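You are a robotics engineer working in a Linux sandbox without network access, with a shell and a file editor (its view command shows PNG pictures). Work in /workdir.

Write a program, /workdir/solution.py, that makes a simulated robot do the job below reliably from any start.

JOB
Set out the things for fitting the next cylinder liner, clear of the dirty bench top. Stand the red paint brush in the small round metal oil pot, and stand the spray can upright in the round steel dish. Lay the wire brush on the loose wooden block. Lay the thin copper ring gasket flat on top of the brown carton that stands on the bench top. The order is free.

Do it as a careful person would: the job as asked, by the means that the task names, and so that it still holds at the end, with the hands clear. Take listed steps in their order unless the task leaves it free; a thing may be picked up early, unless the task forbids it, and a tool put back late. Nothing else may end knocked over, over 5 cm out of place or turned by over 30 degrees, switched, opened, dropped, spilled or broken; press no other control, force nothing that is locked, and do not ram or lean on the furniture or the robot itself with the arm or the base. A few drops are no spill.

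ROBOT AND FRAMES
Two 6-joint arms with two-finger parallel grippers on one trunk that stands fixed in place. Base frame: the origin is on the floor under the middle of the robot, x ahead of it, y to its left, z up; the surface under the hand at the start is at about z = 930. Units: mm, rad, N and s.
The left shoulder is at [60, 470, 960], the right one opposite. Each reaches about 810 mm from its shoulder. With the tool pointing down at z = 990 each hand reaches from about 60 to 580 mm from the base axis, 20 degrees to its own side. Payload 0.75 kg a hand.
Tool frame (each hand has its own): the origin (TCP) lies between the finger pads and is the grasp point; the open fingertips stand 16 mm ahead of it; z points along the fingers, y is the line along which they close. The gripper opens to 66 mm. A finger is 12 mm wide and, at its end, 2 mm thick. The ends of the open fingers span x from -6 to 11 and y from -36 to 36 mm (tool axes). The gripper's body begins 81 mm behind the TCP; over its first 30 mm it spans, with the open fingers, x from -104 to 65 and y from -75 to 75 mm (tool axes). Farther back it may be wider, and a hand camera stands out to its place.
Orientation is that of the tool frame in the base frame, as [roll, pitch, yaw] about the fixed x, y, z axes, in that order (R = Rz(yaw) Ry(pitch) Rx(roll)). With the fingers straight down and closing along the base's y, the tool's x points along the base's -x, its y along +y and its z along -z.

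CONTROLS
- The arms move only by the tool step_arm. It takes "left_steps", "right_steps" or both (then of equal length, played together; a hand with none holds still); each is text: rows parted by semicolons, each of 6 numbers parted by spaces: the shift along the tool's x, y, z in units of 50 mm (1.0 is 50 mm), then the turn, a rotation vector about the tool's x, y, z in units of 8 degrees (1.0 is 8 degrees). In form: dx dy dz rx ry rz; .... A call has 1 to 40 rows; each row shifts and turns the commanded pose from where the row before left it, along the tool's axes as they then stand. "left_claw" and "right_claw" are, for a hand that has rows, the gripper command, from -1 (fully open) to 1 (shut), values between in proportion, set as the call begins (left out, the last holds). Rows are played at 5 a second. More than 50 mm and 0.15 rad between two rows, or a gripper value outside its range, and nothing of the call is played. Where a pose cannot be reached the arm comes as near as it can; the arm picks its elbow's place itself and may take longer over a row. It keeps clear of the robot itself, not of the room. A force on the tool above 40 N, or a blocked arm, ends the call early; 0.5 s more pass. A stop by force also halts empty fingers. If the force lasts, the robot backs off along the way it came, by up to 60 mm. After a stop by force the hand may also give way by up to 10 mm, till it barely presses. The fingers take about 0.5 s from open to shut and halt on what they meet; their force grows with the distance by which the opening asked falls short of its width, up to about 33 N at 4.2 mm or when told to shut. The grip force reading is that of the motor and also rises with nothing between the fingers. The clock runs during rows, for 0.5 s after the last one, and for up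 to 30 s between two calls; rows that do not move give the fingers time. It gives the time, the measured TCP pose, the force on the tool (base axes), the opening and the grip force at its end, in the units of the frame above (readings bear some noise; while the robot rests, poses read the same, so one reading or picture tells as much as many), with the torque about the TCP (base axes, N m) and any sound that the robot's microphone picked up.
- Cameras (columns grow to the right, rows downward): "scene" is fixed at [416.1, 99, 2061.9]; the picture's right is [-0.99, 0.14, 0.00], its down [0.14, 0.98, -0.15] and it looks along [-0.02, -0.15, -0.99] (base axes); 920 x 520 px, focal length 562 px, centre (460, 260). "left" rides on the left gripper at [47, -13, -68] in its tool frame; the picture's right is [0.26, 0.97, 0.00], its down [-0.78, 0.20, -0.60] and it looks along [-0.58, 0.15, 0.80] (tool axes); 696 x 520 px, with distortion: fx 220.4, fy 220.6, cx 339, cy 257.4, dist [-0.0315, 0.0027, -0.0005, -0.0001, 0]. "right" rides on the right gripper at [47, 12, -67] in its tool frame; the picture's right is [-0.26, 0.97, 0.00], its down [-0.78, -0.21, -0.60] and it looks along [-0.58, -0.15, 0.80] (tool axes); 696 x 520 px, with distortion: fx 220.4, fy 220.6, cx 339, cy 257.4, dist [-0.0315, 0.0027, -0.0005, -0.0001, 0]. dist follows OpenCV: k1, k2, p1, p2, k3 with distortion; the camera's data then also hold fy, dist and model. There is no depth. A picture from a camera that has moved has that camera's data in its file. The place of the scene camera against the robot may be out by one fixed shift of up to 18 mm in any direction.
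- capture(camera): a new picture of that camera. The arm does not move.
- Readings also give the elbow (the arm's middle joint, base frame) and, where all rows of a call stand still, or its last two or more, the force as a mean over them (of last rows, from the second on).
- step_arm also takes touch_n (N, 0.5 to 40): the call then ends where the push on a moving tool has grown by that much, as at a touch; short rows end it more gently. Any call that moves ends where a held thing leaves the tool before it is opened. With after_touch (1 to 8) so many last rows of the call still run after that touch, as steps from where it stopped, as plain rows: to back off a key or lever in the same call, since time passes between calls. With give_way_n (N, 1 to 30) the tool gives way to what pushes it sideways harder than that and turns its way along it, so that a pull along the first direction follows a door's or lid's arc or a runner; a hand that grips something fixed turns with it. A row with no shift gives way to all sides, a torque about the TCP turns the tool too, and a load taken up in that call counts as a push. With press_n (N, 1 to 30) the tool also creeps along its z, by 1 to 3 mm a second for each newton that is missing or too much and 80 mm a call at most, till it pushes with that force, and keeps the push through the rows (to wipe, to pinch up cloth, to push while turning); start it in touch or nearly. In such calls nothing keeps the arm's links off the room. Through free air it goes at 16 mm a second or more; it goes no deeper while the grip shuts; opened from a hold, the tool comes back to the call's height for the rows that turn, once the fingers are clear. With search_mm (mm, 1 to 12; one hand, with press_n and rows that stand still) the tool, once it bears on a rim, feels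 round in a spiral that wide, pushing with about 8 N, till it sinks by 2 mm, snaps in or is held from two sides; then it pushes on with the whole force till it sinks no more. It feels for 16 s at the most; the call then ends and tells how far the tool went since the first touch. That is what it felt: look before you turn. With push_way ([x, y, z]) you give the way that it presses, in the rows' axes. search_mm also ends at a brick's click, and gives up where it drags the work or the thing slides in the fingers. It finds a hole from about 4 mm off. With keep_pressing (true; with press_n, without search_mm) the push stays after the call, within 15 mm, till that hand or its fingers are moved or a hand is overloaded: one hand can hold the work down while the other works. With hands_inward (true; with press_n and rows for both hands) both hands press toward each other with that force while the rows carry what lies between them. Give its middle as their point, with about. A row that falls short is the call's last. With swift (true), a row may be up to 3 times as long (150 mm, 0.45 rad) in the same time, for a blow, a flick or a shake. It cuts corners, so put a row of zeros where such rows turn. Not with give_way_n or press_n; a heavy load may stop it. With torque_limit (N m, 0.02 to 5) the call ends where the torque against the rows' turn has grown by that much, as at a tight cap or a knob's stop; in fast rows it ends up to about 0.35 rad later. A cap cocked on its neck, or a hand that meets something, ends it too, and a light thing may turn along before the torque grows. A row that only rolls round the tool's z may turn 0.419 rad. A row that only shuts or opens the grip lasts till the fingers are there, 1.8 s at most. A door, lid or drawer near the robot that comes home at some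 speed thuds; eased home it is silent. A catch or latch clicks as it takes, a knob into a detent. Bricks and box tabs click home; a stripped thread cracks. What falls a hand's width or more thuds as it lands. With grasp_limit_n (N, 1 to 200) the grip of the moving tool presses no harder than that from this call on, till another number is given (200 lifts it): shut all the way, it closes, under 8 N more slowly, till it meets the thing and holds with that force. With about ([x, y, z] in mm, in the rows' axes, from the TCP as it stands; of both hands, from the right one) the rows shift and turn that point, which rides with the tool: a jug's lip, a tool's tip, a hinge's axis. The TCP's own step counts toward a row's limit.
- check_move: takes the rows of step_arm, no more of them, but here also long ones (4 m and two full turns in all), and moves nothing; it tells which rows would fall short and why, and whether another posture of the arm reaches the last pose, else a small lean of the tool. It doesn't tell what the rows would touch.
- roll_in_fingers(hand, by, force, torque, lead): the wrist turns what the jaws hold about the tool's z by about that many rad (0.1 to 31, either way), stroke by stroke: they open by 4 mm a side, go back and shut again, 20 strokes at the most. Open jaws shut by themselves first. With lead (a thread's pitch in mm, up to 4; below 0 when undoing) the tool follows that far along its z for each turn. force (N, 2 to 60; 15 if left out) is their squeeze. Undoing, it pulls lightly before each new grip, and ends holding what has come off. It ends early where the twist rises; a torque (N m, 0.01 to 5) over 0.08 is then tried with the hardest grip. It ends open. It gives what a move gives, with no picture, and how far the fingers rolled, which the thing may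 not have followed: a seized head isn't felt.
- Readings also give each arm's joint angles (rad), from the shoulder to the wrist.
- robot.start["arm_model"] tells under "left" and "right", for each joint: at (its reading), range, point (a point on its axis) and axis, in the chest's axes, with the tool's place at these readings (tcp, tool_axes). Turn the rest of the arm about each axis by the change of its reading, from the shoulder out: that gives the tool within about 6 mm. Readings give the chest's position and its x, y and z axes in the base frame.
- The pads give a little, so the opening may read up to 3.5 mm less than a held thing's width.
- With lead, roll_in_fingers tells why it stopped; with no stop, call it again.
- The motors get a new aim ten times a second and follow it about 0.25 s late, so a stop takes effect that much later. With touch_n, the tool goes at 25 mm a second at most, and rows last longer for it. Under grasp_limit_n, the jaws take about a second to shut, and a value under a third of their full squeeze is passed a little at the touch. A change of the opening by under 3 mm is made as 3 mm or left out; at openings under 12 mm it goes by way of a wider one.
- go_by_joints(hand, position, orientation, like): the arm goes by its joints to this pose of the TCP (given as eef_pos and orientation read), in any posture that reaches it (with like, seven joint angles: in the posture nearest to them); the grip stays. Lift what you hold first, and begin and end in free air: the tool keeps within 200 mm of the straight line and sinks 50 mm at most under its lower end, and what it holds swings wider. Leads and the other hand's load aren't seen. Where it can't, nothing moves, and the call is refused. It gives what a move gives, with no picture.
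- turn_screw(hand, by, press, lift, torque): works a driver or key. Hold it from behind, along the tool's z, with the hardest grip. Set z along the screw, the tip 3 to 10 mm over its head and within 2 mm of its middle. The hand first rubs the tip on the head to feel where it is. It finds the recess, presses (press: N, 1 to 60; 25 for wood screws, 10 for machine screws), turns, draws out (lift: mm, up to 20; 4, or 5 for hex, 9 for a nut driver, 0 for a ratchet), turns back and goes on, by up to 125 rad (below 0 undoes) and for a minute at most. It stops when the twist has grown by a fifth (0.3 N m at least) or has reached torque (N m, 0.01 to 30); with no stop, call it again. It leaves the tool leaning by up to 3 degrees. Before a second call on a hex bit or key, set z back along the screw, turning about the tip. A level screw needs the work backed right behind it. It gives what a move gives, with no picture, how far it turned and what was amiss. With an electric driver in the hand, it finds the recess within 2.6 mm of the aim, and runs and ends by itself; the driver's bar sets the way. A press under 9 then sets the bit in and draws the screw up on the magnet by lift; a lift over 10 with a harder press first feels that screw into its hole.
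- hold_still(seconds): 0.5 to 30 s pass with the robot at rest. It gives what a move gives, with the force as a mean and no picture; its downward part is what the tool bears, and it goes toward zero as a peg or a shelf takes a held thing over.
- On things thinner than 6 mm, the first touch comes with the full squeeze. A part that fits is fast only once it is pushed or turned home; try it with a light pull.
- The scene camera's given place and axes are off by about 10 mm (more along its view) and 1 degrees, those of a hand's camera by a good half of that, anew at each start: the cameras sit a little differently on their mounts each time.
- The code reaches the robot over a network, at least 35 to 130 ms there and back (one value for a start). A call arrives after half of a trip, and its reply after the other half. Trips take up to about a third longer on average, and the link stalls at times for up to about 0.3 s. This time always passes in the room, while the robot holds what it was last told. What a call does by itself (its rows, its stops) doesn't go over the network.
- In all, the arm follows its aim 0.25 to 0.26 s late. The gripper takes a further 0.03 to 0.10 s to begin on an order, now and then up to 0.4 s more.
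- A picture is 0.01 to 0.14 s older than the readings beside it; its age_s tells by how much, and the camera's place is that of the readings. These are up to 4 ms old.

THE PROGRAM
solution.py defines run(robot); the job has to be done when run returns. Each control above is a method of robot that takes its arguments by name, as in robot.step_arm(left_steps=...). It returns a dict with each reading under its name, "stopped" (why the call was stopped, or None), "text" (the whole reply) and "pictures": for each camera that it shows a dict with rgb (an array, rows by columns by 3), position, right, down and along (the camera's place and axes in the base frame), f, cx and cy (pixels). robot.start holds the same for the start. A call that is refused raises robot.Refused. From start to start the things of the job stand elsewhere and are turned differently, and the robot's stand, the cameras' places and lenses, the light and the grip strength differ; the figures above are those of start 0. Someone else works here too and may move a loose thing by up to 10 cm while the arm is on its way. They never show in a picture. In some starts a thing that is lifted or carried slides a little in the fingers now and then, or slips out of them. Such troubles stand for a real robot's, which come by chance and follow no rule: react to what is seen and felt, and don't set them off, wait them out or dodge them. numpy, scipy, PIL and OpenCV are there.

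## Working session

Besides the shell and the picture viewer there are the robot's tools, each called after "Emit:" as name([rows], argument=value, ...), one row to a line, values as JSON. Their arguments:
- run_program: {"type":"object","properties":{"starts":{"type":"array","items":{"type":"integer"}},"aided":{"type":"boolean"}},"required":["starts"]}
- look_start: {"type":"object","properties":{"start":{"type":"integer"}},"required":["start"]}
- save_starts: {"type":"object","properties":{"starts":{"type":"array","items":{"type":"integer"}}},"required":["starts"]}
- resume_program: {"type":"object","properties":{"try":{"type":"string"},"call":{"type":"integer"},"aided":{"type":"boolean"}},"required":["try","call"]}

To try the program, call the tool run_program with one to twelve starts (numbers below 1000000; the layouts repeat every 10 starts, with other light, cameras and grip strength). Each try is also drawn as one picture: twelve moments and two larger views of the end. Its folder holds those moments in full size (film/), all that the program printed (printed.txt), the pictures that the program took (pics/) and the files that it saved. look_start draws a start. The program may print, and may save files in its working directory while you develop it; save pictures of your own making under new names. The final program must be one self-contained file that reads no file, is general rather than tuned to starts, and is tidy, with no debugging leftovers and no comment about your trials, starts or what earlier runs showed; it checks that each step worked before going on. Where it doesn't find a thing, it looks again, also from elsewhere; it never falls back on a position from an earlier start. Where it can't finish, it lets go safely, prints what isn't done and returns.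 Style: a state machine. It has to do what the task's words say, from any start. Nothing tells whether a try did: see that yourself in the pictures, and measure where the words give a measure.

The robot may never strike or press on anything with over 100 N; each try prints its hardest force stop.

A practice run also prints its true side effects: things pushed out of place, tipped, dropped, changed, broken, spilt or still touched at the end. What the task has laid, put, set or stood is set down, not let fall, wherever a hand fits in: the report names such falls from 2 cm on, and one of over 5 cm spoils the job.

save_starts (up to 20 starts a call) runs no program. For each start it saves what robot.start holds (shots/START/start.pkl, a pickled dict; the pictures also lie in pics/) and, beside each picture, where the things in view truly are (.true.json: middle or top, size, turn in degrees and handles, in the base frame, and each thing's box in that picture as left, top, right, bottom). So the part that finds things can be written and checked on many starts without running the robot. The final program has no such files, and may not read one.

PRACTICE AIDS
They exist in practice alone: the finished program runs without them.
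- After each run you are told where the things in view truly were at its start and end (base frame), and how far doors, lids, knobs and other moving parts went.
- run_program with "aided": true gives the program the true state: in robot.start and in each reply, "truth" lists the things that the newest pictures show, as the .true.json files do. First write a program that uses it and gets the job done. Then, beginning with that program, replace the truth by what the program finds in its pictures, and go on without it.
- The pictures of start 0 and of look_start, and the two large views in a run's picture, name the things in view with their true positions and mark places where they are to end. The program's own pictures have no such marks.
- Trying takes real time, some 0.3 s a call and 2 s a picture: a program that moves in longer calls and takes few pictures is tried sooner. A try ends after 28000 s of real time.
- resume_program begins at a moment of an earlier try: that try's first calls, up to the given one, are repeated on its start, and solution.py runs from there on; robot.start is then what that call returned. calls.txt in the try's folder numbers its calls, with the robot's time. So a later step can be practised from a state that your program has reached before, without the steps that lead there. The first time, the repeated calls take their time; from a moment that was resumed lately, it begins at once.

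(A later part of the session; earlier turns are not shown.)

```bash
cd /workdir && cat src/10_geometry.py src/20_arm.py src/30_calibration.py
```

```text
import collections
import contextlib
import copy
import enum
import functools
import itertools
from dataclasses import dataclass
from typing import NamedTuple

import cv2
import numpy as np
from scipy.optimize import least_squares
from scipy.spatial.transform import Rotation

BENCH = 930.0
UP = np.array([0.0, 0.0, 1.0])
AMPLE = 30.0


# --------------------------------------------------------------------------
# Geometry: poses are 4 x 4 matrices, lengths mm, angles rad
# --------------------------------------------------------------------------

def shift(x=0.0, y=0.0, z=0.0):
    pose = np.eye(4)
    pose[:3, 3] = x, y, z
    return pose


def turn(axis, angle):
    """A turn about the x, y or z axis (0, 1, 2), or one for each of an array of angles."""
    a, b = (axis + 1) % 3, (axis + 2) % 3
    pose = np.zeros(np.shape(angle) + (4, 4))
    pose[..., axis, axis] = pose[..., 3, 3] = 1
    pose[..., a, a] = pose[..., b, b] = np.cos(angle)
    pose[..., b, a] = np.sin(angle)
    pose[..., a, b] = -pose[..., b, a]
    return pose


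turn_x, turn_y, turn_z = (functools.partial(turn, axis) for axis in range(3))


def from_vector(vector):
    """The pose of a shift and a rotation vector (six numbers), or one for each row of such."""
    pose = np.zeros(np.shape(vector)[:-1] + (4, 4))
    pose[..., :3, :3] = Rotation.from_rotvec(vector[..., 3:]).as_matrix()
    pose[..., :3, 3], pose[..., 3, 3] = vector[..., :3], 1
    return pose


def to_vector(pose):
    return np.r_[pose[:3, 3], Rotation.from_matrix(pose[:3, :3]).as_rotvec()]


def inverse(pose):
    result = np.eye(4)
    result[:3, :3] = pose[:3, :3].T
    result[:3, 3] = -pose[:3, :3].T @ pose[:3, 3]
    return result


def apply(poses, points):
    """Rows of points as moved by a pose, or by each of an array of poses."""
    return np.asarray(points, float) @ np.swapaxes(poses[..., :3, :3], -1, -2) + poses[..., None, :3, 3]


def between(start, end, parts):
    """The poses that lie these parts of the way along the straight line."""
    return start @ from_vector(np.outer(parts, to_vector(inverse(start) @ end)))


def apart(first, second, lever=250.0):
    """How far two poses differ, a turn counting by the arc of a lever."""
    step = to_vector(inverse(first) @ second)
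    return max(np.linalg.norm(step[:3]), lever * np.linalg.norm(step[3:]))


def unit(vectors):
    return vectors / (np.linalg.norm(vectors, axis=-1, keepdims=True) + 1e-9)


def bearing(vector):
    return np.arctan2(vector[1], vector[0])


def tool_pose(position, heading, tilt=0.0, roll=0.0):
    """Fingers down, leant by tilt toward the heading, then rolled about themselves."""
    return shift(*position) @ turn_z(heading) @ turn_y(np.pi - tilt) @ turn_z(roll)


def on_plane(points, height):
    points = np.asarray(points, float)
    return np.concatenate([points, np.full(points.shape[:-1] + (1,), height)], -1)


def wrap(angle, period=2 * np.pi):
    return (angle + period / 2) % period - period / 2


class View:
    """A picture and the camera that took it."""

    def __init__(self, picture):
        self.rgb = np.asarray(picture["rgb"], np.uint8)
        left, _, right = np.linalg.svd(np.c_[picture["right"], picture["down"], picture["along"]])
        self.pose = shift(*picture["position"])
        self.pose[:3, :3] = left @ right
        self.focal = np.array([picture["f"], picture.get("fy", picture["f"])], float)
        self.centre = np.array([picture["cx"], picture["cy"]], float)
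        self.distortion = np.array(picture.get("dist", np.zeros(5)), float)

    @property
    def position(self):
        return self.pose[:3, 3]

    def at(self, pose):
        view = copy.copy(self)
        view.pose = pose
        return view

    def project(self, points):
        """Pixels of points; those behind the camera or far aside land outside the picture."""
        local = (np.asarray(points, float) - self.position) @ self.pose[:3, :3]
        depth = np.maximum(local[..., 2], 1e-3)
        x, y = local[..., 0] / depth, local[..., 1] / depth
        k1, k2, p1, p2, k3 = self.distortion
        square = np.minimum(x * x + y * y, 8.0)
        radial = 1 + square * (k1 + square * (k2 + square * k3))
        u = x * radial + 2 * p1 * np.clip(x * y, -8, 8) + p2 * (square + 2 * np.minimum(x * x, 8))
        v = y * radial + 2 * p2 * np.clip(x * y, -8, 8) + p1 * (square + 2 * np.minimum(y * y, 8))
        return np.clip(np.stack([u, v], -1), -20, 20) * self.focal + self.centre

    def holds(self, pixels, margin=2):
        rows, columns = self.rgb.shape[:2]
        return ((pixels[..., 0] >= margin) & (pixels[..., 0] <= columns - 1 - margin)
                & (pixels[..., 1] >= margin) & (pixels[..., 1] <= rows - 1 - margin))

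    def rays(self, pixels):
        flat = (np.asarray(pixels, float) - self.centre) / self.focal
        if self.distortion.any():
            flat = cv2.undistortPointsIter(flat.reshape(-1, 1, 2), np.eye(3), self.distortion,
                                           None, None, (3, 30, 1e-8)).reshape(flat.shape)
        return on_plane(flat, 1.0) @ self.pose[:3, :3].T

    def hit(self, pixels, height):
        """Where the rays of these pixels meet a level plane."""
        rays = self.rays(pixels)
        return self.position + rays * ((height - self.position[2]) / rays[..., 2:])


class Grid:
    """A level raster over a part of the bench; rows run along y, columns along x."""

    def __init__(self, low, high, cell):
        self.low, self.cell = np.array(low, float), cell
        self.points = np.stack(np.meshgrid(np.arange(low[0], high[0], cell),
                                           np.arange(low[1], high[1], cell)), -1)

    def place(self, column, row):
        return self.low + self.cell * np.stack([column, row], -1)

    def pixels(self, view, height):
        return view.project(on_plane(self.points, height)).astype(np.float32)


def sample(image, pixels, interpolation=cv2.INTER_LINEAR):
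    """The image's values at a two-dimensional array of pixels."""
    pixels = pixels.astype(np.float32)
    return cv2.remap(image, pixels[..., 0], pixels[..., 1], interpolation,
                     borderMode=cv2.BORDER_REPLICATE)


def nearest(image, pixels, *channels):
    """The image's values at the nearest pixels."""
    columns, rows = (np.clip(pixels[..., axis] + 0.5, 0, image.shape[1 - axis] - 1).astype(int) for axis in (0, 1))
    return image[(rows, columns) + channels]


def ramp(values, low, high):
    return np.clip((values - low) / (high - low), 0, 1)


def eased(steps):
    """Parts of a way, up to 1, that start and end slowly."""
    speeds = np.r_[0.3, 0.7, np.ones(max(int(np.ceil(steps)) - 2, 0)), 0.7, 0.3]
    return np.cumsum(speeds) / speeds.sum()


def vertex(before, peak, after):
    """Where a parabola through three values peaks, from the middle one."""
    return float(np.clip((before - after) / (2 * (before - 2 * peak + after) - 1e-9), -1, 1))


# --------------------------------------------------------------------------
# The arms
# --------------------------------------------------------------------------

class Setback(Exception):
    """A step did not work out; the state machine decides what comes next."""


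def finger_points(opening):
    """Points on the outlines of both fingers, in the tool frame."""
    sections = [(16, -1, 9, 2), (4, -4, 13, 6), (-10, -7, 17, 11), (-25, -11, 22, 17),
                (-40, -16, 27, 24), (-55, -18, 32, 30), (-70, -18, 26, 34)]
    return np.array([(x, side * (opening / 2 + y), z) for side in (1, -1) for z, low, high, thick in sections
                     for x in (low, (low + high) / 2, high) for y in (0, thick)], float)


class Arm:
    """One arm's kinematics and moves. Joints and poses are the true ones, not the read ones."""

    JOINTS = [0, 1, 3, 4, 5, 6]
    MARGIN = np.array([0.15, 0.10, 0.42, 0.15, 0.07, 0.15])
    # In degrees: a fixed part, one for each metre of the hand's lever, and one for each N m of a load.
    SAG = np.array([[0, 0.43, -0.4, 0, 0, 0], [0, 3.65, 0, 3.6, 3.75, 0], [0, 0.33, 0.36, 2.6, 1.3, 0]])
    FRICTION = np.array([[0.16, -0.11, 0.36, 0.06, 0.17, 0.18], [0, 2.58, 0, 2.2, 0, 0]])
    OPEN = 66.0
    LEAN_BACK = np.array([0, -0.15, 0, 0, 0, 0])
    HAND_BALLS = np.array([(x, y, -98, 22) for x in (-20, 8) for y in (-55, -27, 0, 27, 55)]
                          + [(55, -13, -80, 16), (55, 13, -80, 16), (-88, 0, -113, 34), (-55, 0, -122, 24),
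                             (-8, 0, -120, 36), (5, 0, -155, 42), (0, 0, -200, 45)], float)
    FOREARM_BALLS = np.array([(0, 0, z, 58 if z < 100 else 44) for z in range(-30, 300, 40)], float)
    UPPER_ARM_BALLS = np.array([(0, 0, z, 55) for z in range(100, 300, 45)], float)

    def __init__(self, robot, side):
        self.robot, self.side = robot, side
        model = robot.start["arm_model"][side]
        points = np.array(model["point"])
        self.outward = np.sign(points[1, 1])
        mirror = np.sign(model["axis"][0][2])
        self.signs = np.array([mirror, 1, 1, mirror, 1, mirror])
        self.shoulder = points[1] + np.round(robot.start["chest position"])
        upper = points[3] - points[1]
        self.upper = np.linalg.norm(upper)
        self.fore = np.linalg.norm(points[5] - points[3])
        self.hand = np.linalg.norm(model["tcp"] - points[5])
        ahead = turn_z(mirror * model["at"][0])[:3, 0]
        self.crank = np.arctan2(upper @ ahead, upper[2]) - model["at"][1]
        limits = np.array(model["range"])[self.JOINTS]
        self.lowest, self.highest = limits[:, 0] + self.MARGIN, limits[:, 1] - self.MARGIN
        self.lowest[4] = 0.2
        self.offsets, self.mount = np.zeros(6), np.zeros(6)
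        self.reading, self.burden = robot.start, 0.0
        self.lens = inverse(self.read_pose()) @ View(robot.start["pictures"][side]).pose
        self.start_afresh()

    def start_afresh(self):
        """Count the next rows from the measured pose."""
        self.aim, self.synchronised = self.read_pose(), False
        self.goal = self.origin = self.joints
        self.trend, self.trims = np.zeros(6), np.zeros((2, 6))

    def links(self, joints):
        """The frames of the upper arm, the forearm and the tool, for a set of joints or a path."""
        swing, lean, bend, twist, pitch, roll = np.asarray(joints).T
        upper = shift(*self.shoulder) @ turn_z(swing) @ turn_y(lean + self.crank)
        fore = upper @ shift(z=self.upper) @ turn_y(bend - self.crank)
        wrist = fore @ shift(z=self.fore) @ turn_z(twist) @ turn_y(pitch)
        return upper, fore, wrist @ turn_z(roll) @ shift(z=self.hand)

    def forward(self, joints):
        return self.links(joints)[2]

    def solve(self, poses):
        """The joints of a pose or of several, with the elbow up and the wrist bent forward."""
        x, y, z = (poses[..., :3, 3] - self.hand * poses[..., :3, 2] - self.shoulder).T
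        cosine = (x * x + y * y + z * z - self.upper ** 2 - self.fore ** 2) / (2 * self.upper * self.fore)
        swing, bend = np.arctan2(y, x), np.arccos(np.clip(cosine, -1, 1))
        lean = (np.arctan2(np.hypot(x, y), z)
                - np.arctan2(self.fore * np.sin(bend), self.upper + self.fore * np.cos(bend)))
        rest = turn_y(-lean - bend) @ turn_z(-swing) @ poses
        return np.stack([swing, lean - self.crank, bend + self.crank,
                         np.arctan2(rest[..., 1, 2], rest[..., 0, 2]),
                         np.arccos(np.clip(rest[..., 2, 2], -1, 1)),
                         np.arctan2(rest[..., 2, 1], -rest[..., 2, 0])], -1)

    def slack(self, path):
        """How near the joints come to their limits or to the wrist's dead point."""
        read = path - self.offsets
        return min((read - self.lowest).min(), (self.highest - read).min())

    def stretch(self, path):
        """From 0 to 1, how nearly straight the elbow gets; its friction then reads as a large force."""
        return ramp(path[:, 2].min() - self.offsets[2], 1.0, 0.55)

    def balls(self, path):
        """The centres along a path, and the radii, of balls that enclose the arm behind its fingers."""
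        parts = self.UPPER_ARM_BALLS, self.FOREARM_BALLS, self.HAND_BALLS
        centres = [apply(frames, part[:, :3]) for frames, part in zip(self.links(path), parts)]
        return np.concatenate(centres, -2), np.concatenate(parts)[:, 3]

    def line(self, start, *poses):
        """The path of joints on which the tool goes straight from pose to pose."""
        path = [start[None]]
        for origin, pose in zip((self.forward(start),) + poses, poses):
            parts = np.linspace(0, 1, int(apart(origin, pose) / 8) + 2)[1:]
            path.append(self.solve(between(origin, pose, parts)))
        return np.concatenate(path)

    @staticmethod
    def swing(*stops):
        """The path on which all joints turn evenly from stop to stop."""
        legs = [np.linspace(a, b, int(np.abs(b - a).max() / 0.03) + 2)[1:] for a, b in zip(stops, stops[1:])]
        return np.concatenate([stops[0][None]] + legs)

    def drawn_in(self, swing):
        """The joints that hold the hand high and near the shoulder."""
        pose = shift(*self.shoulder) @ turn_z(swing) @ tool_pose((240, 0, 275), 0, 0.25)
        return self.solve(pose)

    def read(self, name):
        return self.reading[f"{self.side}_{name}"]

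    def read_pose(self):
        pose = shift(*self.read("eef_pos"))
        pose[:3, :3] = Rotation.from_euler("xyz", self.read("orientation")).as_matrix()
        return pose

    def read_joints(self):
        coarse = np.array(self.read("joint angles"))[self.JOINTS] * self.signs
        fine = self.solve(self.read_pose())
        return fine if np.abs(fine - coarse).max() < 0.01 else coarse

    @property
    def joints(self):
        return self.read_joints() + self.offsets

    @property
    def pose(self):
        return self.forward(self.joints)

    @property
    def opening(self):
        return self.read("grip_width")

    def camera_pose(self, read_joints, offsets, mount):
        return self.forward(read_joints + offsets) @ from_vector(mount) @ self.lens

    def lead(self, joints):
        """How far the motors must be sent beyond these joints against friction and weight."""
        heights = self.forward(joints + 0.001 * np.eye(7, 6))[:, 2] @ [0, 0, -100, 1]
        levers = heights[:6] - heights[6]
        sag = self.SAG[0] + (self.SAG[1] + self.burden * self.SAG[2]) * levers
        friction = self.FRICTION[0] + self.FRICTION[1] * np.abs(levers)
        learnt = (self.trims[0] * (1 - self.trend) + self.trims[1] * (1 + self.trend)) / 2
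        return np.radians(sag + friction * self.trend) + learnt

    def play(self, stops, opening=None, **options):
        """Play one row for each set of joints; a call that ends early is a setback."""
        if opening is not None:
            options[f"{self.side}_claw"] = float(1 - 2 * np.clip(opening / self.OPEN, 0, 1))
        aims = [self.aim]
        for joints in stops:
            self.trend = np.clip(self.trend + np.clip((joints - self.goal) / 0.001, -0.8, 0.8), -1, 1)
            self.goal = joints
            end = self.forward(joints + self.lead(joints) - self.offsets)
            aims.extend(between(aims[-1], end, np.linspace(0, 1, int(apart(aims[-1], end, 320) / 45) + 2)[1:]))
        steps = [to_vector(inverse(a) @ b) for a, b in zip(aims, aims[1:])]
        rows = [" ".join(f"{v:.5f}" for v in np.r_[step[:3] / 50, np.degrees(step[3:]) / 8]) for step in steps]
        for first in range(0, len(rows), 40):
            options[f"{self.side}_steps"] = "; ".join(rows[first:first + 40])
            self.reading = self.robot.step_arm(**options)
            short = any(key.startswith(f"{self.side} hand out of reach") for key in self.reading)
            if short or self.reading.get("stopped"):
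                self.start_afresh()
                raise Setback(self.reading.get("stopped") or f"the {self.side} arm fell short")
        self.aim = aims[-1]

    def synchronise(self):
        """In free air, make the robot's commanded pose the one from which the rows are counted."""
        angles = Rotation.from_matrix(self.aim[:3, :3]).as_euler("xyz")
        self.reading = self.robot.go_by_joints(hand=self.side, position=self.aim[:3, 3].tolist(),
                                               orientation=angles.tolist(), like=self.read("joint angles"))
        self.synchronised = True

    def follow(self, path, pace, **options):
        """Go along a path at about pace mm a row, starting and ending slowly."""
        tools = self.forward(path)
        strides = np.max([np.linalg.norm(np.diff(tools[:, :3, 3], axis=0), axis=1),
                          180 * np.linalg.norm(np.diff(tools[:, :3, :3], axis=0), axis=(1, 2)),
                          200 * np.abs(np.diff(path, axis=0)).max(1)], 0)
        way = np.r_[0, np.cumsum(strides + 1e-6)]
        parts = np.r_[eased(way[-1] / pace), 1.0]
        stops = np.stack([np.interp(parts * way[-1], way, joint) for joint in path.T], -1)
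        self.goal = self.origin = self.joints
        self.play(stops + np.outer(1 - parts, self.origin - path[0]), **options)

    def rest(self, rows=1, **options):
        self.play([self.goal] * rows, **options)

    def learn(self):
        """After a move through free air, note what each joint lacks in the way that it was turning."""
        error, moved = self.goal - self.joints, self.joints - self.origin
        telling = (error * self.trend > 0) | (moved * self.trend > 0.002)
        ways = np.array([self.trend < -0.9, self.trend > 0.9])
        self.trims = np.clip(self.trims + 0.8 * error * telling * ways, -0.02, 0.02)

    def settle(self, tolerance=1.5, tries=4):
        """Creep on to the goal where friction has left the joints off it."""
        self.learn()
        for _ in range(tries):
            if apart(self.pose, self.forward(self.goal), 85) < tolerance:
                break
            self.follow(np.array([self.goal, self.goal]), 3.0)
            self.learn()


# --------------------------------------------------------------------------
# Calibration: the specks of the bench top tie the hand cameras to the scene camera
# --------------------------------------------------------------------------

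class Calibration:
    """Estimates the scene camera's pose and each arm's joint offsets and camera mount."""

    SCENE_SPREAD = np.array([12, 12, 15, 0.02, 0.02, 0.02])
    ARM_SPREAD = np.array([0.02, 0.015, 0.015, 0.03, 0.03, 0.04, 6, 6, 6, 0.008, 0.008, 0.008])
    WIDE, NARROW = np.array([25, 25, 15, 0.06, 0.06, 0.06]), np.array([5, 5, 5, 0.015, 0.015, 0.015])

    def __init__(self, robot, arms):
        self.arms, self.given = arms, View(robot.start["pictures"]["scene"]).pose
        self.spread = np.r_[self.SCENE_SPREAD, np.tile(self.ARM_SPREAD, len(arms))]
        self.values = np.zeros(len(self.spread))
        self.sightings = []
        self.grid = Grid((120, -800), (960, 800), 1.5)
        self.chart_view = self.chart = None

    def scene_pose(self, values=None):
        values = self.values if values is None else values
        return self.given @ from_vector(values[:6])

    def draw_chart(self, view):
        """Take a scene picture as the chart of the bench's specks."""
        self.chart_view = view.at(self.scene_pose())
        self.chart = self.specks(self.chart_view, 0.6)[0]

    def specks(self, view, blur):
        """The bench's fine dark marks as seen from above, and where they can be made out."""
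        pixels = self.grid.pixels(view, BENCH)
        grey = np.log(view.rgb.astype(np.float32).mean(2) + 8)
        down, across = np.gradient(pixels, axis=0), np.gradient(pixels, axis=1)
        area = np.abs(down[..., 0] * across[..., 1] - down[..., 1] * across[..., 0])
        detail = area / (np.sqrt((down ** 2).sum(-1) + (across ** 2).sum(-1)) + 1e-6)
        near = np.clip((np.sqrt(area) - 1.5) / 2, 0, 1)
        flat = ((1 - near) * sample(grey, pixels, cv2.INTER_CUBIC)
                + near * sample(cv2.GaussianBlur(grey, (0, 0), 1.5), pixels))
        flat = cv2.GaussianBlur(flat, (0, 0), blur)
        ground = cv2.medianBlur(np.clip((flat - 2) * 70, 0, 255).astype(np.uint8), 9) / np.float32(70) + 2
        slope = np.hypot(cv2.Sobel(ground, -1, 1, 0), cv2.Sobel(ground, -1, 0, 1)) / 8
        unfit = (slope > 0.05) | (ground < np.log(34)) | ~view.holds(pixels, 3) | (detail < 0.2)
        fit = cv2.dilate(unfit.astype(np.uint8), np.ones((7, 7), np.uint8)) == 0
        marks = np.clip(flat - cv2.GaussianBlur(ground, (0, 0), 0.7), -0.15, 0.05)
        return (marks * fit).astype(np.float32), fit

    def match(self, view, half, reach, stride):
        """For patches of a hand picture: their place on the bench, that on the chart, and a score."""
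        marks, fit = self.specks(view, 1.0)
        size, border = 2 * half + 1, reach + half
        chart = cv2.copyMakeBorder(self.chart, border, border, border, border, cv2.BORDER_CONSTANT)
        energy = cv2.boxFilter(chart * chart, -1, (size, size), normalize=False) + 5e-5 * size * size
        cover = cv2.boxFilter(fit.astype(np.float32), -1, (size, size))
        span = np.arange(-half, half + 1)
        found = []
        for row, column in itertools.product(range(half, marks.shape[0] - half, stride),
                                             range(half, marks.shape[1] - half, stride)):
            if cover[row, column] < 0.6:
                continue
            patch = marks[row - half:row + half + 1, column - half:column + half + 1]
            patch = patch - patch.mean()
            weight = patch * patch + 1e-12
            window = np.s_[row:row + 2 * border + 1, column:column + 2 * border + 1]
            score = cv2.matchTemplate(chart[window], patch, cv2.TM_CCORR)
            score /= np.sqrt(energy[window][half:-half, half:-half] * weight.sum())
            _, best, _, (x, y) = cv2.minMaxLoc(score)
            if best > 0.33 and 0 < x < 2 * reach and 0 < y < 2 * reach:
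                here = self.grid.place(column + weight.sum(0) @ span / weight.sum(),
                                       row + weight.sum(1) @ span / weight.sum())
                move = np.array([x + vertex(*score[y, x - 1:x + 2]), y + vertex(*score[y - 1:y + 2, x])])
                found.append(np.r_[here, here + (move - reach) * self.grid.cell, best])
        return np.array(found).reshape(-1, 5)

    @staticmethod
    def agreeing(view, found, spread, tolerance):
        """The matches that one small move of the camera explains."""
        rays = on_plane(found[:, :2], BENCH) - view.position
        moves = np.concatenate([np.tile(np.eye(3), (len(rays), 1, 1)),
                                np.stack([np.cross(axis, rays) for axis in np.eye(3)], -1)], -1)
        moves = (moves[:, :2] - rays[:, :2, None] / rays[:, 2:, None] * moves[:, 2:]) * spread
        slant = np.linalg.norm(rays, axis=1) / -rays[:, 2]
        allowed = tolerance * np.maximum(1, slant / 1.6) ** 1.5
        moves, gaps = moves / allowed[:, None, None], (found[:, 2:4] - found[:, :2]) / allowed[:, None]
        odds = found[:, 4] ** 4
        picks = np.random.default_rng(0).choice(len(found), (1500, 3), p=odds / odds.sum())
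        a, b = 3 * moves[picks].reshape(-1, 6, 6), 3 * gaps[picks].reshape(-1, 6, 1)
        trials = np.linalg.solve(a.transpose(0, 2, 1) @ a + np.eye(6), a.transpose(0, 2, 1) @ b)[..., 0]
        misses = ((np.einsum("mij,nj->nmi", moves, trials) - gaps) ** 2).sum(-1)
        support = np.clip(1 - misses, 0, 1) @ found[:, 4] - 0.1 * (trials ** 2).sum(1)
        return found[misses[support.argmax()] < 1]

    def register(self, view, rough):
        """Pixels of a hand picture and the scene pixels of the same specks, or None."""
        spread = self.WIDE if rough else self.NARROW
        passes = [(20, 60 if rough else 20, 12, 5.0), (16, 8, 10, 2.5), (12, 4, 10, 1.5)]
        start = view.pose
        for half, reach, stride, tolerance in passes:
            found = self.match(view, half, reach, stride)
            if len(found) >= 12:
                found = self.agreeing(view, found, spread, tolerance)
            if len(found) < 12:
                return None
            pixels, places = view.project(on_plane(found[:, :2], BENCH)), on_plane(found[:, 2:4], BENCH)
            noise = self.noise(view, places)

            def misfit(x):
                return np.r_[((view.at(start @ from_vector(x * spread)).project(places) - pixels) / noise).ravel(), x]

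            guess = to_vector(inverse(start) @ view.pose) / spread
            view = view.at(start @ from_vector(least_squares(misfit, guess, loss="soft_l1").x * spread))
        if len(found) < 30 or np.median(found[:, 4]) < 0.5:
            return None
        chosen = np.linspace(0, len(found) - 1, 30).astype(int)
        return pixels[chosen], self.chart_view.project(places[chosen]), noise[chosen]

    @staticmethod
    def noise(view, places):
        """The expected error of a match in pixels."""
        return np.hypot(0.7, 0.7 * view.focal[0] / np.linalg.norm(places - view.position, axis=1))[:, None]

    def count(self, arm):
        return sum(sighting[0] is arm for sighting in self.sightings)

    def add(self, arm, view):
        """Use a picture that the resting arm has just taken; tells whether it was of use."""
        pairs = self.register(view, self.count(arm) < 2)
        if pairs is None:
            return False
        self.sightings.append((arm, arm.read_joints(), view) + pairs)
        self.adjust()
        return True

    def adjust(self):
        def misfit(scaled):
            values = scaled * self.spread
            scene = self.chart_view.at(self.scene_pose(values))
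            rows = [scaled]
            for arm, joints, view, pixels, scene_pixels, noise in self.sightings:
                own = values[6:].reshape(-1, 12)[self.arms.index(arm)]
                seen = view.at(arm.camera_pose(joints, own[:6], own[6:])).project(scene.hit(scene_pixels, BENCH))
                rows.append(((seen - pixels) / (2 * noise)).ravel())
            return np.concatenate(rows)

        def softened(squares):
            """Pixel misses count less as they grow; the priors stay quadratic."""
            root = np.sqrt(1 + squares)
            loss = np.stack([2 * (root - 1), 1 / root, -0.5 / root ** 3])
            priors = len(self.spread)
            loss[:, :priors] = squares[:priors], np.ones(priors), np.zeros(priors)
            return loss

        self.values = least_squares(misfit, self.values / self.spread, loss=softened, ftol=1e-4).x * self.spread
        for arm, own in zip(self.arms, self.values[6:].reshape(-1, 12)):
            arm.offsets, arm.mount = own[:6], own[6:]
        self.draw_chart(self.chart_view)
```

```bash
cd /workdir && cat src/40_world.py src/45_looks.py
```

```text
# --------------------------------------------------------------------------
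# The things and the room they leave
# --------------------------------------------------------------------------

class Solid(NamedTuple):
    """An upright box with rounded corners in a thing's frame; a cylinder is all corner."""

    middle: float
    half_length: float
    half_width: float
    corner: float
    bottom: float
    top: float

    def distance(self, points):
        x = np.abs(points[..., 0] - self.middle) - self.half_length + self.corner
        y = np.abs(points[..., 1]) - self.half_width + self.corner
        side = np.hypot(np.maximum(x, 0), np.maximum(y, 0)) + np.minimum(np.maximum(x, y), 0) - self.corner
        end = np.maximum(self.bottom - points[..., 2], points[..., 2] - self.top)
        return np.hypot(np.maximum(side, 0), np.maximum(end, 0)) + np.minimum(np.maximum(side, end), 0)

    def hull(self):
        """Points round the solid's bottom and top."""
        if self.corner:
            flat = circle(self.corner, max(8, int(self.corner / 3)))
        else:
            flat = [(x, y) for x in np.linspace(-self.half_length, self.half_length, int(self.half_length / 8))
                    for y in (-self.half_width, self.half_width)]
        return np.array([(self.middle + x, y, z) for x, y in flat for z in (self.bottom, self.top)])


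def circle(radius, count):
    angles = np.linspace(0, 2 * np.pi, count, endpoint=False)
    return radius * np.stack([np.cos(angles), np.sin(angles)], -1)


def cylinder(radius, bottom, top):
    return Solid(0, radius, radius, radius, bottom, top)


class Thing:
    """Its frame lies in the middle of its underside, with x along it, from a handle to a head."""

    def __init__(self, name, *solids):
        self.name, self.solids = name, solids
        self.hull = np.concatenate([solid.hull() for solid in solids])
        self.height = self.hull[:, 2].max()

    def moved(self, first, second):
        """How far the outline at one pose reaches out of the thing at another."""
        local = apply(inverse(first) @ second, self.hull)
        return np.min([solid.distance(local) for solid in self.solids], 0).max()

    def lowest(self, poses):
        return apply(poses, self.hull)[..., 2].min(-1)


PAINT_BRUSH = Thing("paint brush", Solid(-44, 44, 12, 0, 0, 13), Solid(44, 44, 20.5, 0, 0, 13))
POT = Thing("oil pot", cylinder(44, 0, 60))
CAN = Thing("spray can", cylinder(32.5, 0, 155), cylinder(19, 155, 200), cylinder(24, 200, 214))
DISH = Thing("steel dish", cylinder(75, 0, 42))
WIRE_BRUSH = Thing("wire brush", Solid(-70, 63, 11.5, 0, 26, 40), Solid(63, 70, 15, 0, 0, 40))
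BLOCK = Thing("wooden block", Solid(0, 117.5, 25, 0, 0, 40))
RING = Thing("copper ring", cylinder(96, 0, 2))
CARTON = Thing("carton", Solid(0, 95, 95, 0, 0, 70))
THINGS = [CARTON, BLOCK, POT, DISH, CAN, WIRE_BRUSH, RING, PAINT_BRUSH]
FLOORS = {POT: 4.0, DISH: 14.0, BLOCK: 40.0, CARTON: 70.0}
SUPPORTS = {CAN: {DISH: 14.0}, WIRE_BRUSH: {BLOCK: 40.0}, RING: {CARTON: 70.0}, PAINT_BRUSH: {CARTON: 70.0, POT: 60.0}}
BRUSH_FOOT = shift(-88, 0, -6.5)


def in_pot(world, side, offset, lean):
    """A frame on the pot's floor, offset to one side; its x points down, and what stands on it leans to that side."""
    floor = shift(*world.poses[POT][:3, 3] + FLOORS[POT] * UP)
    return floor @ turn_z(side) @ shift(offset) @ turn_y(np.pi / 2 + lean)


class World:
    """Where the things and the bench's front edge were last seen."""

    GRAZE = 5.0     # how far the fingers may seem to reach into a thing, since its place is known no better

    def __init__(self, arms):
        self.poses, self.shoulders = {}, np.array([arm.shoulder for arm in arms])
        self.edge, self.clutter = -np.inf, None

    def supposing(self, thing, pose):
        world = copy.copy(self)
        world.poses = {**self.poses, thing: pose}
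        return world

    def support(self, thing, places):
        """The height on which a thing would rest with its middle over these places."""
        heights = np.full(len(places), BENCH)
        for other in self.poses.keys() & SUPPORTS.get(thing, {}).keys():
            local = apply(inverse(self.poses[other]), on_plane(places, BENCH + 1))
            heights[other.solids[0].distance(local) < 0] = BENCH + SUPPORTS[thing][other]
        return heights

    def let_go(self, thing, pose):
        """Note where a thing was let go; one that was nearly level comes to lie so."""
        if pose[2, 2] > 0.95:
            pose = shift(*pose[:2, 3], self.support(thing, pose[None, :2, 3])[0]) @ turn_z(bearing(pose[:, 0]))
        self.poses[thing] = pose

    def has_room(self, thing, poses):
        """Which poses keep a thing that is to be set out from cutting through those that are to take one."""
        if thing in FLOORS:
            return np.ones(len(poses), bool)
        skip = [other for other in THINGS if other not in FLOORS or (thing, other) == (CAN, DISH)]
        return self.distance(apply(poses, LOOKS[thing].edges[::5, :3]), skip).min(1) > -10

    def distance(self, points, skip=()):
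        """How far the points are from the bench and the things, less those to skip."""
        ahead, above = self.edge - points[..., 0], points[..., 2] - BENCH
        gaps = np.hypot(np.maximum(ahead, 0), np.maximum(above, 0)) + np.minimum(np.maximum(ahead, above), 0)
        if BENCH in skip:
            gaps = np.full_like(gaps, np.inf)
        for thing, pose in self.poses.items():
            if thing not in skip:
                local = (points - pose[:3, 3]) @ pose[:3, :3]
                for solid in thing.solids:
                    gaps = np.minimum(gaps, solid.distance(local))
        return gaps

    def crowding(self, centres, radii):
        """For each ball on a path, from 0 to 1, how far it gets into sight lines that end on unknown things."""
        view, gaps = self.clutter
        scale = np.linalg.norm(centres - view.position, axis=-1) / view.focal[0]
        room = nearest(gaps, view.project(centres)) * scale - radii
        return (ramp(room, 20, -20) * ramp(centres[..., 2] - radii - BENCH, 240, 170)).max(0)

    def strain(self, arm, path, opening, near=(), load=None, margin=0.0):
        """What a path costs for its nearness to things and joint limits; infinite where it is blocked.

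        The fingers and the load, a thing with its pose in the tool frame, may touch what is near."""
        path = np.atleast_2d(path)
        slack = arm.slack(path)
        if slack < 0 or np.abs(np.diff(path, axis=0)).max(initial=0) > 0.2:
            return np.inf
        carried = (load[0],) if load else ()
        centres, radii = arm.balls(path)
        points = np.r_[finger_points(opening), apply(load[1], load[0].hull)] if load else finger_points(opening)
        points = apply(arm.forward(path), points)
        rooms = np.array([200 * slack, (self.distance(centres, carried) - radii).min() - margin,
                          self.distance(points, near + carried).min() - margin])
        if (rooms < [0, 0, -self.GRAZE]).any():
            return np.inf
        nearness = 10 * (ramp(rooms, AMPLE, 0) ** 2).sum() + 15 * ramp(rooms[2], 0, -self.GRAZE)
        crowding = 2 * self.crowding(centres, radii).sum() + 8 * self.crowding(points, 0).mean()
        return nearness + crowding + 10 * arm.stretch(path) ** 2

    def route(self, arm, start, end, opening, load=None, margin=0.0):
        """The cost and the path of a swing from joints to joints, arched as high as need be."""
        best = np.inf, None
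        for first, last in sorted(itertools.product(range(5), repeat=2), key=sum):
            arch = 0.3 * (first + last)
            if arch >= best[0]:
                break
            path = arm.swing(start, start + first * arm.LEAN_BACK, end + last * arm.LEAN_BACK, end)
            cost = arch + self.strain(arm, path, opening, load=load, margin=margin)
            if cost < best[0]:
                best = cost, path
        return best

    def reach(self, arm, end, opening, margin=0.0):
        """The cost and the path of an empty hand's way to some joints; it swings far only while drawn in."""
        start = arm.goal
        if abs(end[0] - start[0]) < 0.9 and apart(arm.forward(start), arm.forward(end), 0) < 350:
            return self.route(arm, start, end, opening, margin=margin)
        stops = [arm.drawn_in(np.clip(joints[0] * arm.outward, -1.2, 1.2) * arm.outward) for joints in (start, end)]
        (first, out), (last, back) = (self.route(arm, *pair, opening, margin=margin)
                                      for pair in ((start, stops[0]), (stops[1], end)))
        return (first + last, np.r_[out, arm.swing(*stops), back]) if first + last < np.inf else (np.inf, None)


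# --------------------------------------------------------------------------
# What the things look like: points on their edges, and spots of colour
# --------------------------------------------------------------------------

RED, WOOD, OIL, STEEL, PALE, COPPER, WOOD_OR_STEEL = range(7)
ALL_ROUND, OUTSIDE = (-2.0, 2.0), (0.0, 2.0)


def edge(corners, bulge=0.0, sides=ALL_ROUND, spacing=8.0):
    """Rows of point, direction, outward, bulge and sides along a line that runs anticlockwise.

    A rounded edge shows at its bulge from the point. The sides bound the outward part of the
    directions from which it shows."""
    corners = np.asarray(corners, float)
    way = np.r_[0, np.cumsum(np.linalg.norm(np.diff(corners, axis=0), axis=1))]
    marks = np.linspace(0, way[-1], int(way[-1] / spacing) + 2)
    points = np.stack([np.interp(marks, way, column) for column in corners.T], -1)
    along = unit(np.diff(points, axis=0))
    outward = np.cross(along, UP)
    middles = (points[1:] + points[:-1]) / 2 - bulge * outward
    return np.c_[middles, along, outward, np.tile([bulge, *sides], (len(along), 1))]


def rim(radius, height, **options):
    corners = on_plane(circle(radius, 90), height)
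    return edge(np.r_[corners, corners[:1]], **options)


def flanks(radius, bottom, top, **options):
    return np.concatenate([edge([(0, 0, bottom), (0, 0, top)], side * radius, **options) for side in (1, -1)])


def contour(half_widths, height, **options):
    """The outline of a thing that is alike on both sides of its x axis."""
    right = [(x, -half, height) for x, half in half_widths]
    return edge(right + [(x, -y, z) for x, y, z in right[::-1]] + right[:1], **options)


def on_faces(lines, heights):
    """Edges that are drawn on the underside and on the top of a flat thing."""
    faces = []
    for height, outward in zip(heights, (-UP, UP)):
        face = np.concatenate([edge(on_plane(line, height), sides=(0.1, 2.0), spacing=2.5) for line in lines])
        face[:, 6:9] = outward
        faces.append(face)
    return np.concatenate(faces)


def spots(colour, points, weight=1.0):
    """Rows of point, colour and weight; a weight below zero means that the colour is absent."""
    return np.c_[points, np.tile([colour, weight / len(points)], (len(points), 1))]


def patch(xs, ys, height):
    return [(x, y, height) for x in xs for y in ys]


@dataclass
class Look:
    """Edges and spots in a thing's frame. The first spot's colour picks it out of a whole picture."""

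    edges: np.ndarray
    spots: np.ndarray
    doubt: float            # the score that a mere likeness reaches
    period: float = 0.0     # the turn about z after which it looks the same; zero if it is round
    mishaps: tuple = ()     # the rolls and pitches, in degrees, with which it may lie after a fall


LOOKS = {
    CARTON: Look(contour([(-95, 95), (95, 95)], 70, spacing=10),
                 spots(WOOD, patch((0, -80, 80), (0, -80, 80), 70)), 0.45, np.pi / 2),
    BLOCK: Look(np.r_[contour([(-117.5, 25), (117.5, 25)], 40),
                      contour([(-117.5, 25), (117.5, 25)], 0, sides=OUTSIDE, spacing=16)],
                spots(WOOD, patch((0, -55, 55, -105, 105), (0, -16, 16), 40)), 0.5, np.pi),
    WIRE_BRUSH: Look(np.r_[contour([(-133, 3), (-130, 8), (-122, 11), (-80, 10.7), (-20, 9), (0, 14), (10, 14.7),
                                    (115, 14.5), (127, 10), (133, 3)], 33, bulge=6, spacing=6),
                           contour([(0, 11), (128, 11)], 2, sides=OUTSIDE, spacing=10)],
                     np.r_[spots(WOOD, patch((0, -115, -90, -60, -30, 30, 60, 90, 120), (0,), 34), 0.8),
                           spots(WOOD_OR_STEEL, patch((15, 40, 65, 90, 115), (0,), 16), 0.4)],
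                     0.5, 2 * np.pi, tuple(itertools.product((83, -83, 180, 0), (0, 14, -14)))),
    RING: Look(np.r_[rim(96, 1), rim(86, 1)], spots(COPPER, on_plane(circle(91, 24), 2), 0.5),
               0.17, 0.0, ((0, 12), (0, 22), (0, 32), (0, 45))),
    PAINT_BRUSH: Look(np.r_[contour([(-89, 3.5), (-85, 8.2), (-82, 10), (-76, 11.2), (-63, 12.3), (-49, 11), (-35, 8.7),
                                     (-22, 7.7), (-13, 10.1), (-1, 15.6), (8, 17.8), (16, 20.5), (45, 20.6), (88, 20)],
                                    6.5, bulge=6.5, spacing=4),
                            on_faces([[(14.6, -14), (14.6, 14)], [(44.2, -8), (44.2, 8)]], (-0.4, 13.4)),
                            on_faces([circle(3.3, 12) + (-78, 0)], (1.6, 11.4))],
                      np.r_[spots(RED, patch((-62, -72, -50, -30, -10, 5), (0,), 7) + patch((-62, 4), (-7, 7), 7)),
                            spots(RED, patch((-100, 28, 65), (0,), 7), -0.3)],
                      0.42, 2 * np.pi, ((0, 20), (0, -20), (0, 38), (0, -38))),
    POT: Look(np.r_[rim(43.3, 60, spacing=6), rim(40.8, 60, spacing=6), rim(40.3, 17, sides=(-2, 0.08), spacing=6),
                    flanks(43, 0, 60)],
              spots(OIL, on_plane(np.r_[[(0, 0)], circle(20, 6)], 17), 0.7), 0.38),
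    DISH: Look(np.concatenate([rim(74.5, 42), rim(71.5, 42), rim(61, 14, sides=(-2, 0.4), spacing=5)]
                              + [edge(on_plane([spoke / 8, spoke], 14), spacing=6) for spoke in circle(24, 12)]),
               np.r_[spots(STEEL, on_plane(np.r_[circle(62, 12), circle(30, 6)], 40), 0.6),
                     spots(STEEL, on_plane(circle(105, 12), 0), -0.3)], 0.3),
    CAN: Look(np.r_[flanks(32.5, 0, 146), rim(32.5, 4, sides=OUTSIDE, spacing=10),
                    rim(32.5, 123, sides=OUTSIDE, spacing=14), rim(32.5, 145.3, sides=(-0.4, 2), spacing=10),
                    flanks(18.4, 172, 196, spacing=2), rim(18.6, 171.7, sides=(-0.4, 2), spacing=3.5),
                    contour([(-19.5, 13), (19.5, 13)], 209.5, bulge=3.5, spacing=4)],
              np.r_[spots(RED, on_plane(np.r_[[(0, 0)], circle(15, 8)], 182), 0.7),
                    spots(PALE, patch((-12, 0, 12), (0,), 210), 0.4), spots(RED, on_plane(circle(30, 6), 110), -0.3)],
              0.42, np.pi, ((0, 90), (90, 0), (0, 72))),
}


class Cover:
    """For each pixel of a view, the height up to which things are hidden, and whether an edge there is news."""

    def __init__(self, view):
        self.view = view
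        self.heights, self.news = np.zeros(view.rgb.shape[:2], np.float32), np.ones(view.rgb.shape[:2], np.uint8)

    def outline(self, points):
        ahead = (points - self.view.position) @ self.view.pose[:3, 2] > 5
        return [cv2.convexHull(self.view.project(points[ahead]).round().astype(np.int32))] if ahead.any() else []

    def hide(self, points, height=1e4):
        cv2.fillPoly(self.heights, self.outline(points), float(height))

    def hide_balls(self, centres, radii):
        for centre, radius in zip(centres, radii):
            self.hide(centre + on_plane(circle(radius, 12), 0) @ self.view.pose[:3, :3].T)

    def with_things(self, poses):
        cover = Cover(self.view)
        hulls = [apply(pose, solid.hull()) for thing, pose in poses.items() if thing is not RING
                 for solid in thing.solids]
        for hull in sorted(hulls, key=lambda hull: hull[:, 2].max()):
            cover.hide(hull, hull[:, 2].max() - 3)
        cover.heights = np.maximum(cover.heights, self.heights)
        for box in poses.keys() & {BLOCK, CARTON}:
            hull = apply(poses[box], box.hull)
            cv2.polylines(cover.news, self.outline(hull) + self.outline(hull[1::2]), True, 0, 2)
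        return cover

    def shows(self, points, pixels):
        return self.view.holds(pixels) & (points[..., 2] > nearest(self.heights, pixels))


class Picture:
    """A view, made ready for trying poses of things against it."""

    def __init__(self, view, tint, robot):
        self.view, self.robot, self.cover = view, robot, robot
        red, green, blue = cv2.split(np.log(cv2.GaussianBlur(view.rgb.astype(np.float32), (0, 0), 0.6) + 12) - tint)
        light, reddish, yellowish = (red + green + blue) / 3, red - green, green - blue
        warm = reddish + yellowish
        wood = ramp(warm + 0.15 * light, 0.07, 0.17) * ramp(np.abs(reddish - yellowish + 0.05), 0.3, 0.18) * ramp(light, -0.5, -0.25)
        steel = np.maximum(ramp(light, -0.2, -0.55), ramp(warm, -0.03, -0.12))
        self.colours = np.dstack([
            ramp(reddish - np.maximum(2 * yellowish, -0.7 * yellowish), 0.03, 0.22) * ramp(light, -1.5, -1.1),
            wood,
            ramp(yellowish - reddish, 0.2, 0.4),
            steel,
            ramp(light, 0.15, 0.45) * ramp(warm, 0.12, 0.04),
            np.maximum(ramp(warm, 0.15, 0.4), 0.7 * ramp(light, 0.35, 0.55)),
            np.maximum(wood, steel)])
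        gloom = ramp(light, -0.7, -1.0)[..., None] * np.isin(np.arange(7), (RED, WOOD, OIL, COPPER))
        self.colours = np.maximum(self.colours, 0.5 * gloom, dtype=np.float32)
        channels = np.dstack([light, 1.2 * reddish, 1.2 * yellowish])
        across, down = cv2.Scharr(channels, -1, 1, 0) / 32, cv2.Scharr(channels, -1, 0, 1) / 32
        strongest = cv2.dilate((across ** 2 + down ** 2).sum(-1), np.ones((3, 3), np.uint8)) + 0.075 ** 2
        self.slants = np.dstack([(down ** 2 - across ** 2).sum(-1), -2 * (across * down).sum(-1)]) / strongest[..., None]
        self.blurred, self.light = {0: self.slants}, light

    def edges(self, scale, place):
        """The directions of edges as doubled angles, blurred by about this many mm at a place."""
        pixels = scale * self.view.focal[0] / np.linalg.norm(place - self.view.position)
        level = int(np.clip(np.round(2 * np.log2(pixels)), 0, 8))
        if level not in self.blurred:
            width = 2 ** (level / 2)
            self.blurred[level] = cv2.GaussianBlur(self.slants, (0, 0), np.sqrt(width ** 2 - 1)) * width ** 0.9
        return self.blurred[level]

    def near(self, points, colour):
        """Which points lie close to some of a colour."""
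        pixels = self.view.project(points)
        widened = cv2.dilate(np.ascontiguousarray(self.colours[..., colour]), np.ones((9, 9), np.uint8))
        return self.view.holds(pixels) & (nearest(widened, pixels) > 0.6)

    def colour_score(self, look, poses):
        points = apply(poses, look.spots[:, :3])
        pixels = self.view.project(points)
        found = nearest(self.colours, pixels, look.spots[:, 3].astype(int))
        return ((2 * found - 1) * self.cover.shows(points, pixels)) @ look.spots[:, 4]

    def edge_score(self, look, poses, scale):
        """For each pose, the share of the thing's edges that is found, and the share that is in sight."""
        probes = look.edges[::max(1, round(scale / 2.5))]
        points, along, outward, bulge, sides = np.split(probes, [3, 6, 9, 10], 1)
        eyes = np.einsum("ni,nij->nj", self.view.position - poses[:, :3, 3], poses[:, :3, :3])
        rays = eyes[:, None] - points
        aside = np.cross(along, rays)
        tangent = np.sqrt(np.maximum((aside ** 2).sum(-1, keepdims=True) - bulge ** 2, 1))
        points = points + bulge * aside / tangent * np.sign((aside * outward).sum(-1, keepdims=True) + 1e-9)
        rays = unit(rays)
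        places = apply(poses, points)
        pixels = self.view.project(places)
        dx, dy = np.moveaxis(unit(self.view.project(apply(poses, points + along)) - pixels), -1, 0)
        slants = sample(self.edges(scale, poses[:, :3, 3].mean(0)), pixels)
        found = np.clip(slants[..., 0] * (dx * dx - dy * dy) + slants[..., 1] * 2 * dx * dy, -0.5, 1)
        side = (rays * outward).sum(-1)
        facing = ramp(np.minimum(side - sides[:, 0], sides[:, 1] - side), 0, 0.15)
        weights = self.cover.shows(places, pixels) * facing * np.linalg.norm(np.cross(along, rays), axis=-1)
        return (found * weights * nearest(self.cover.news, pixels)).mean(1), weights.mean(1)
```

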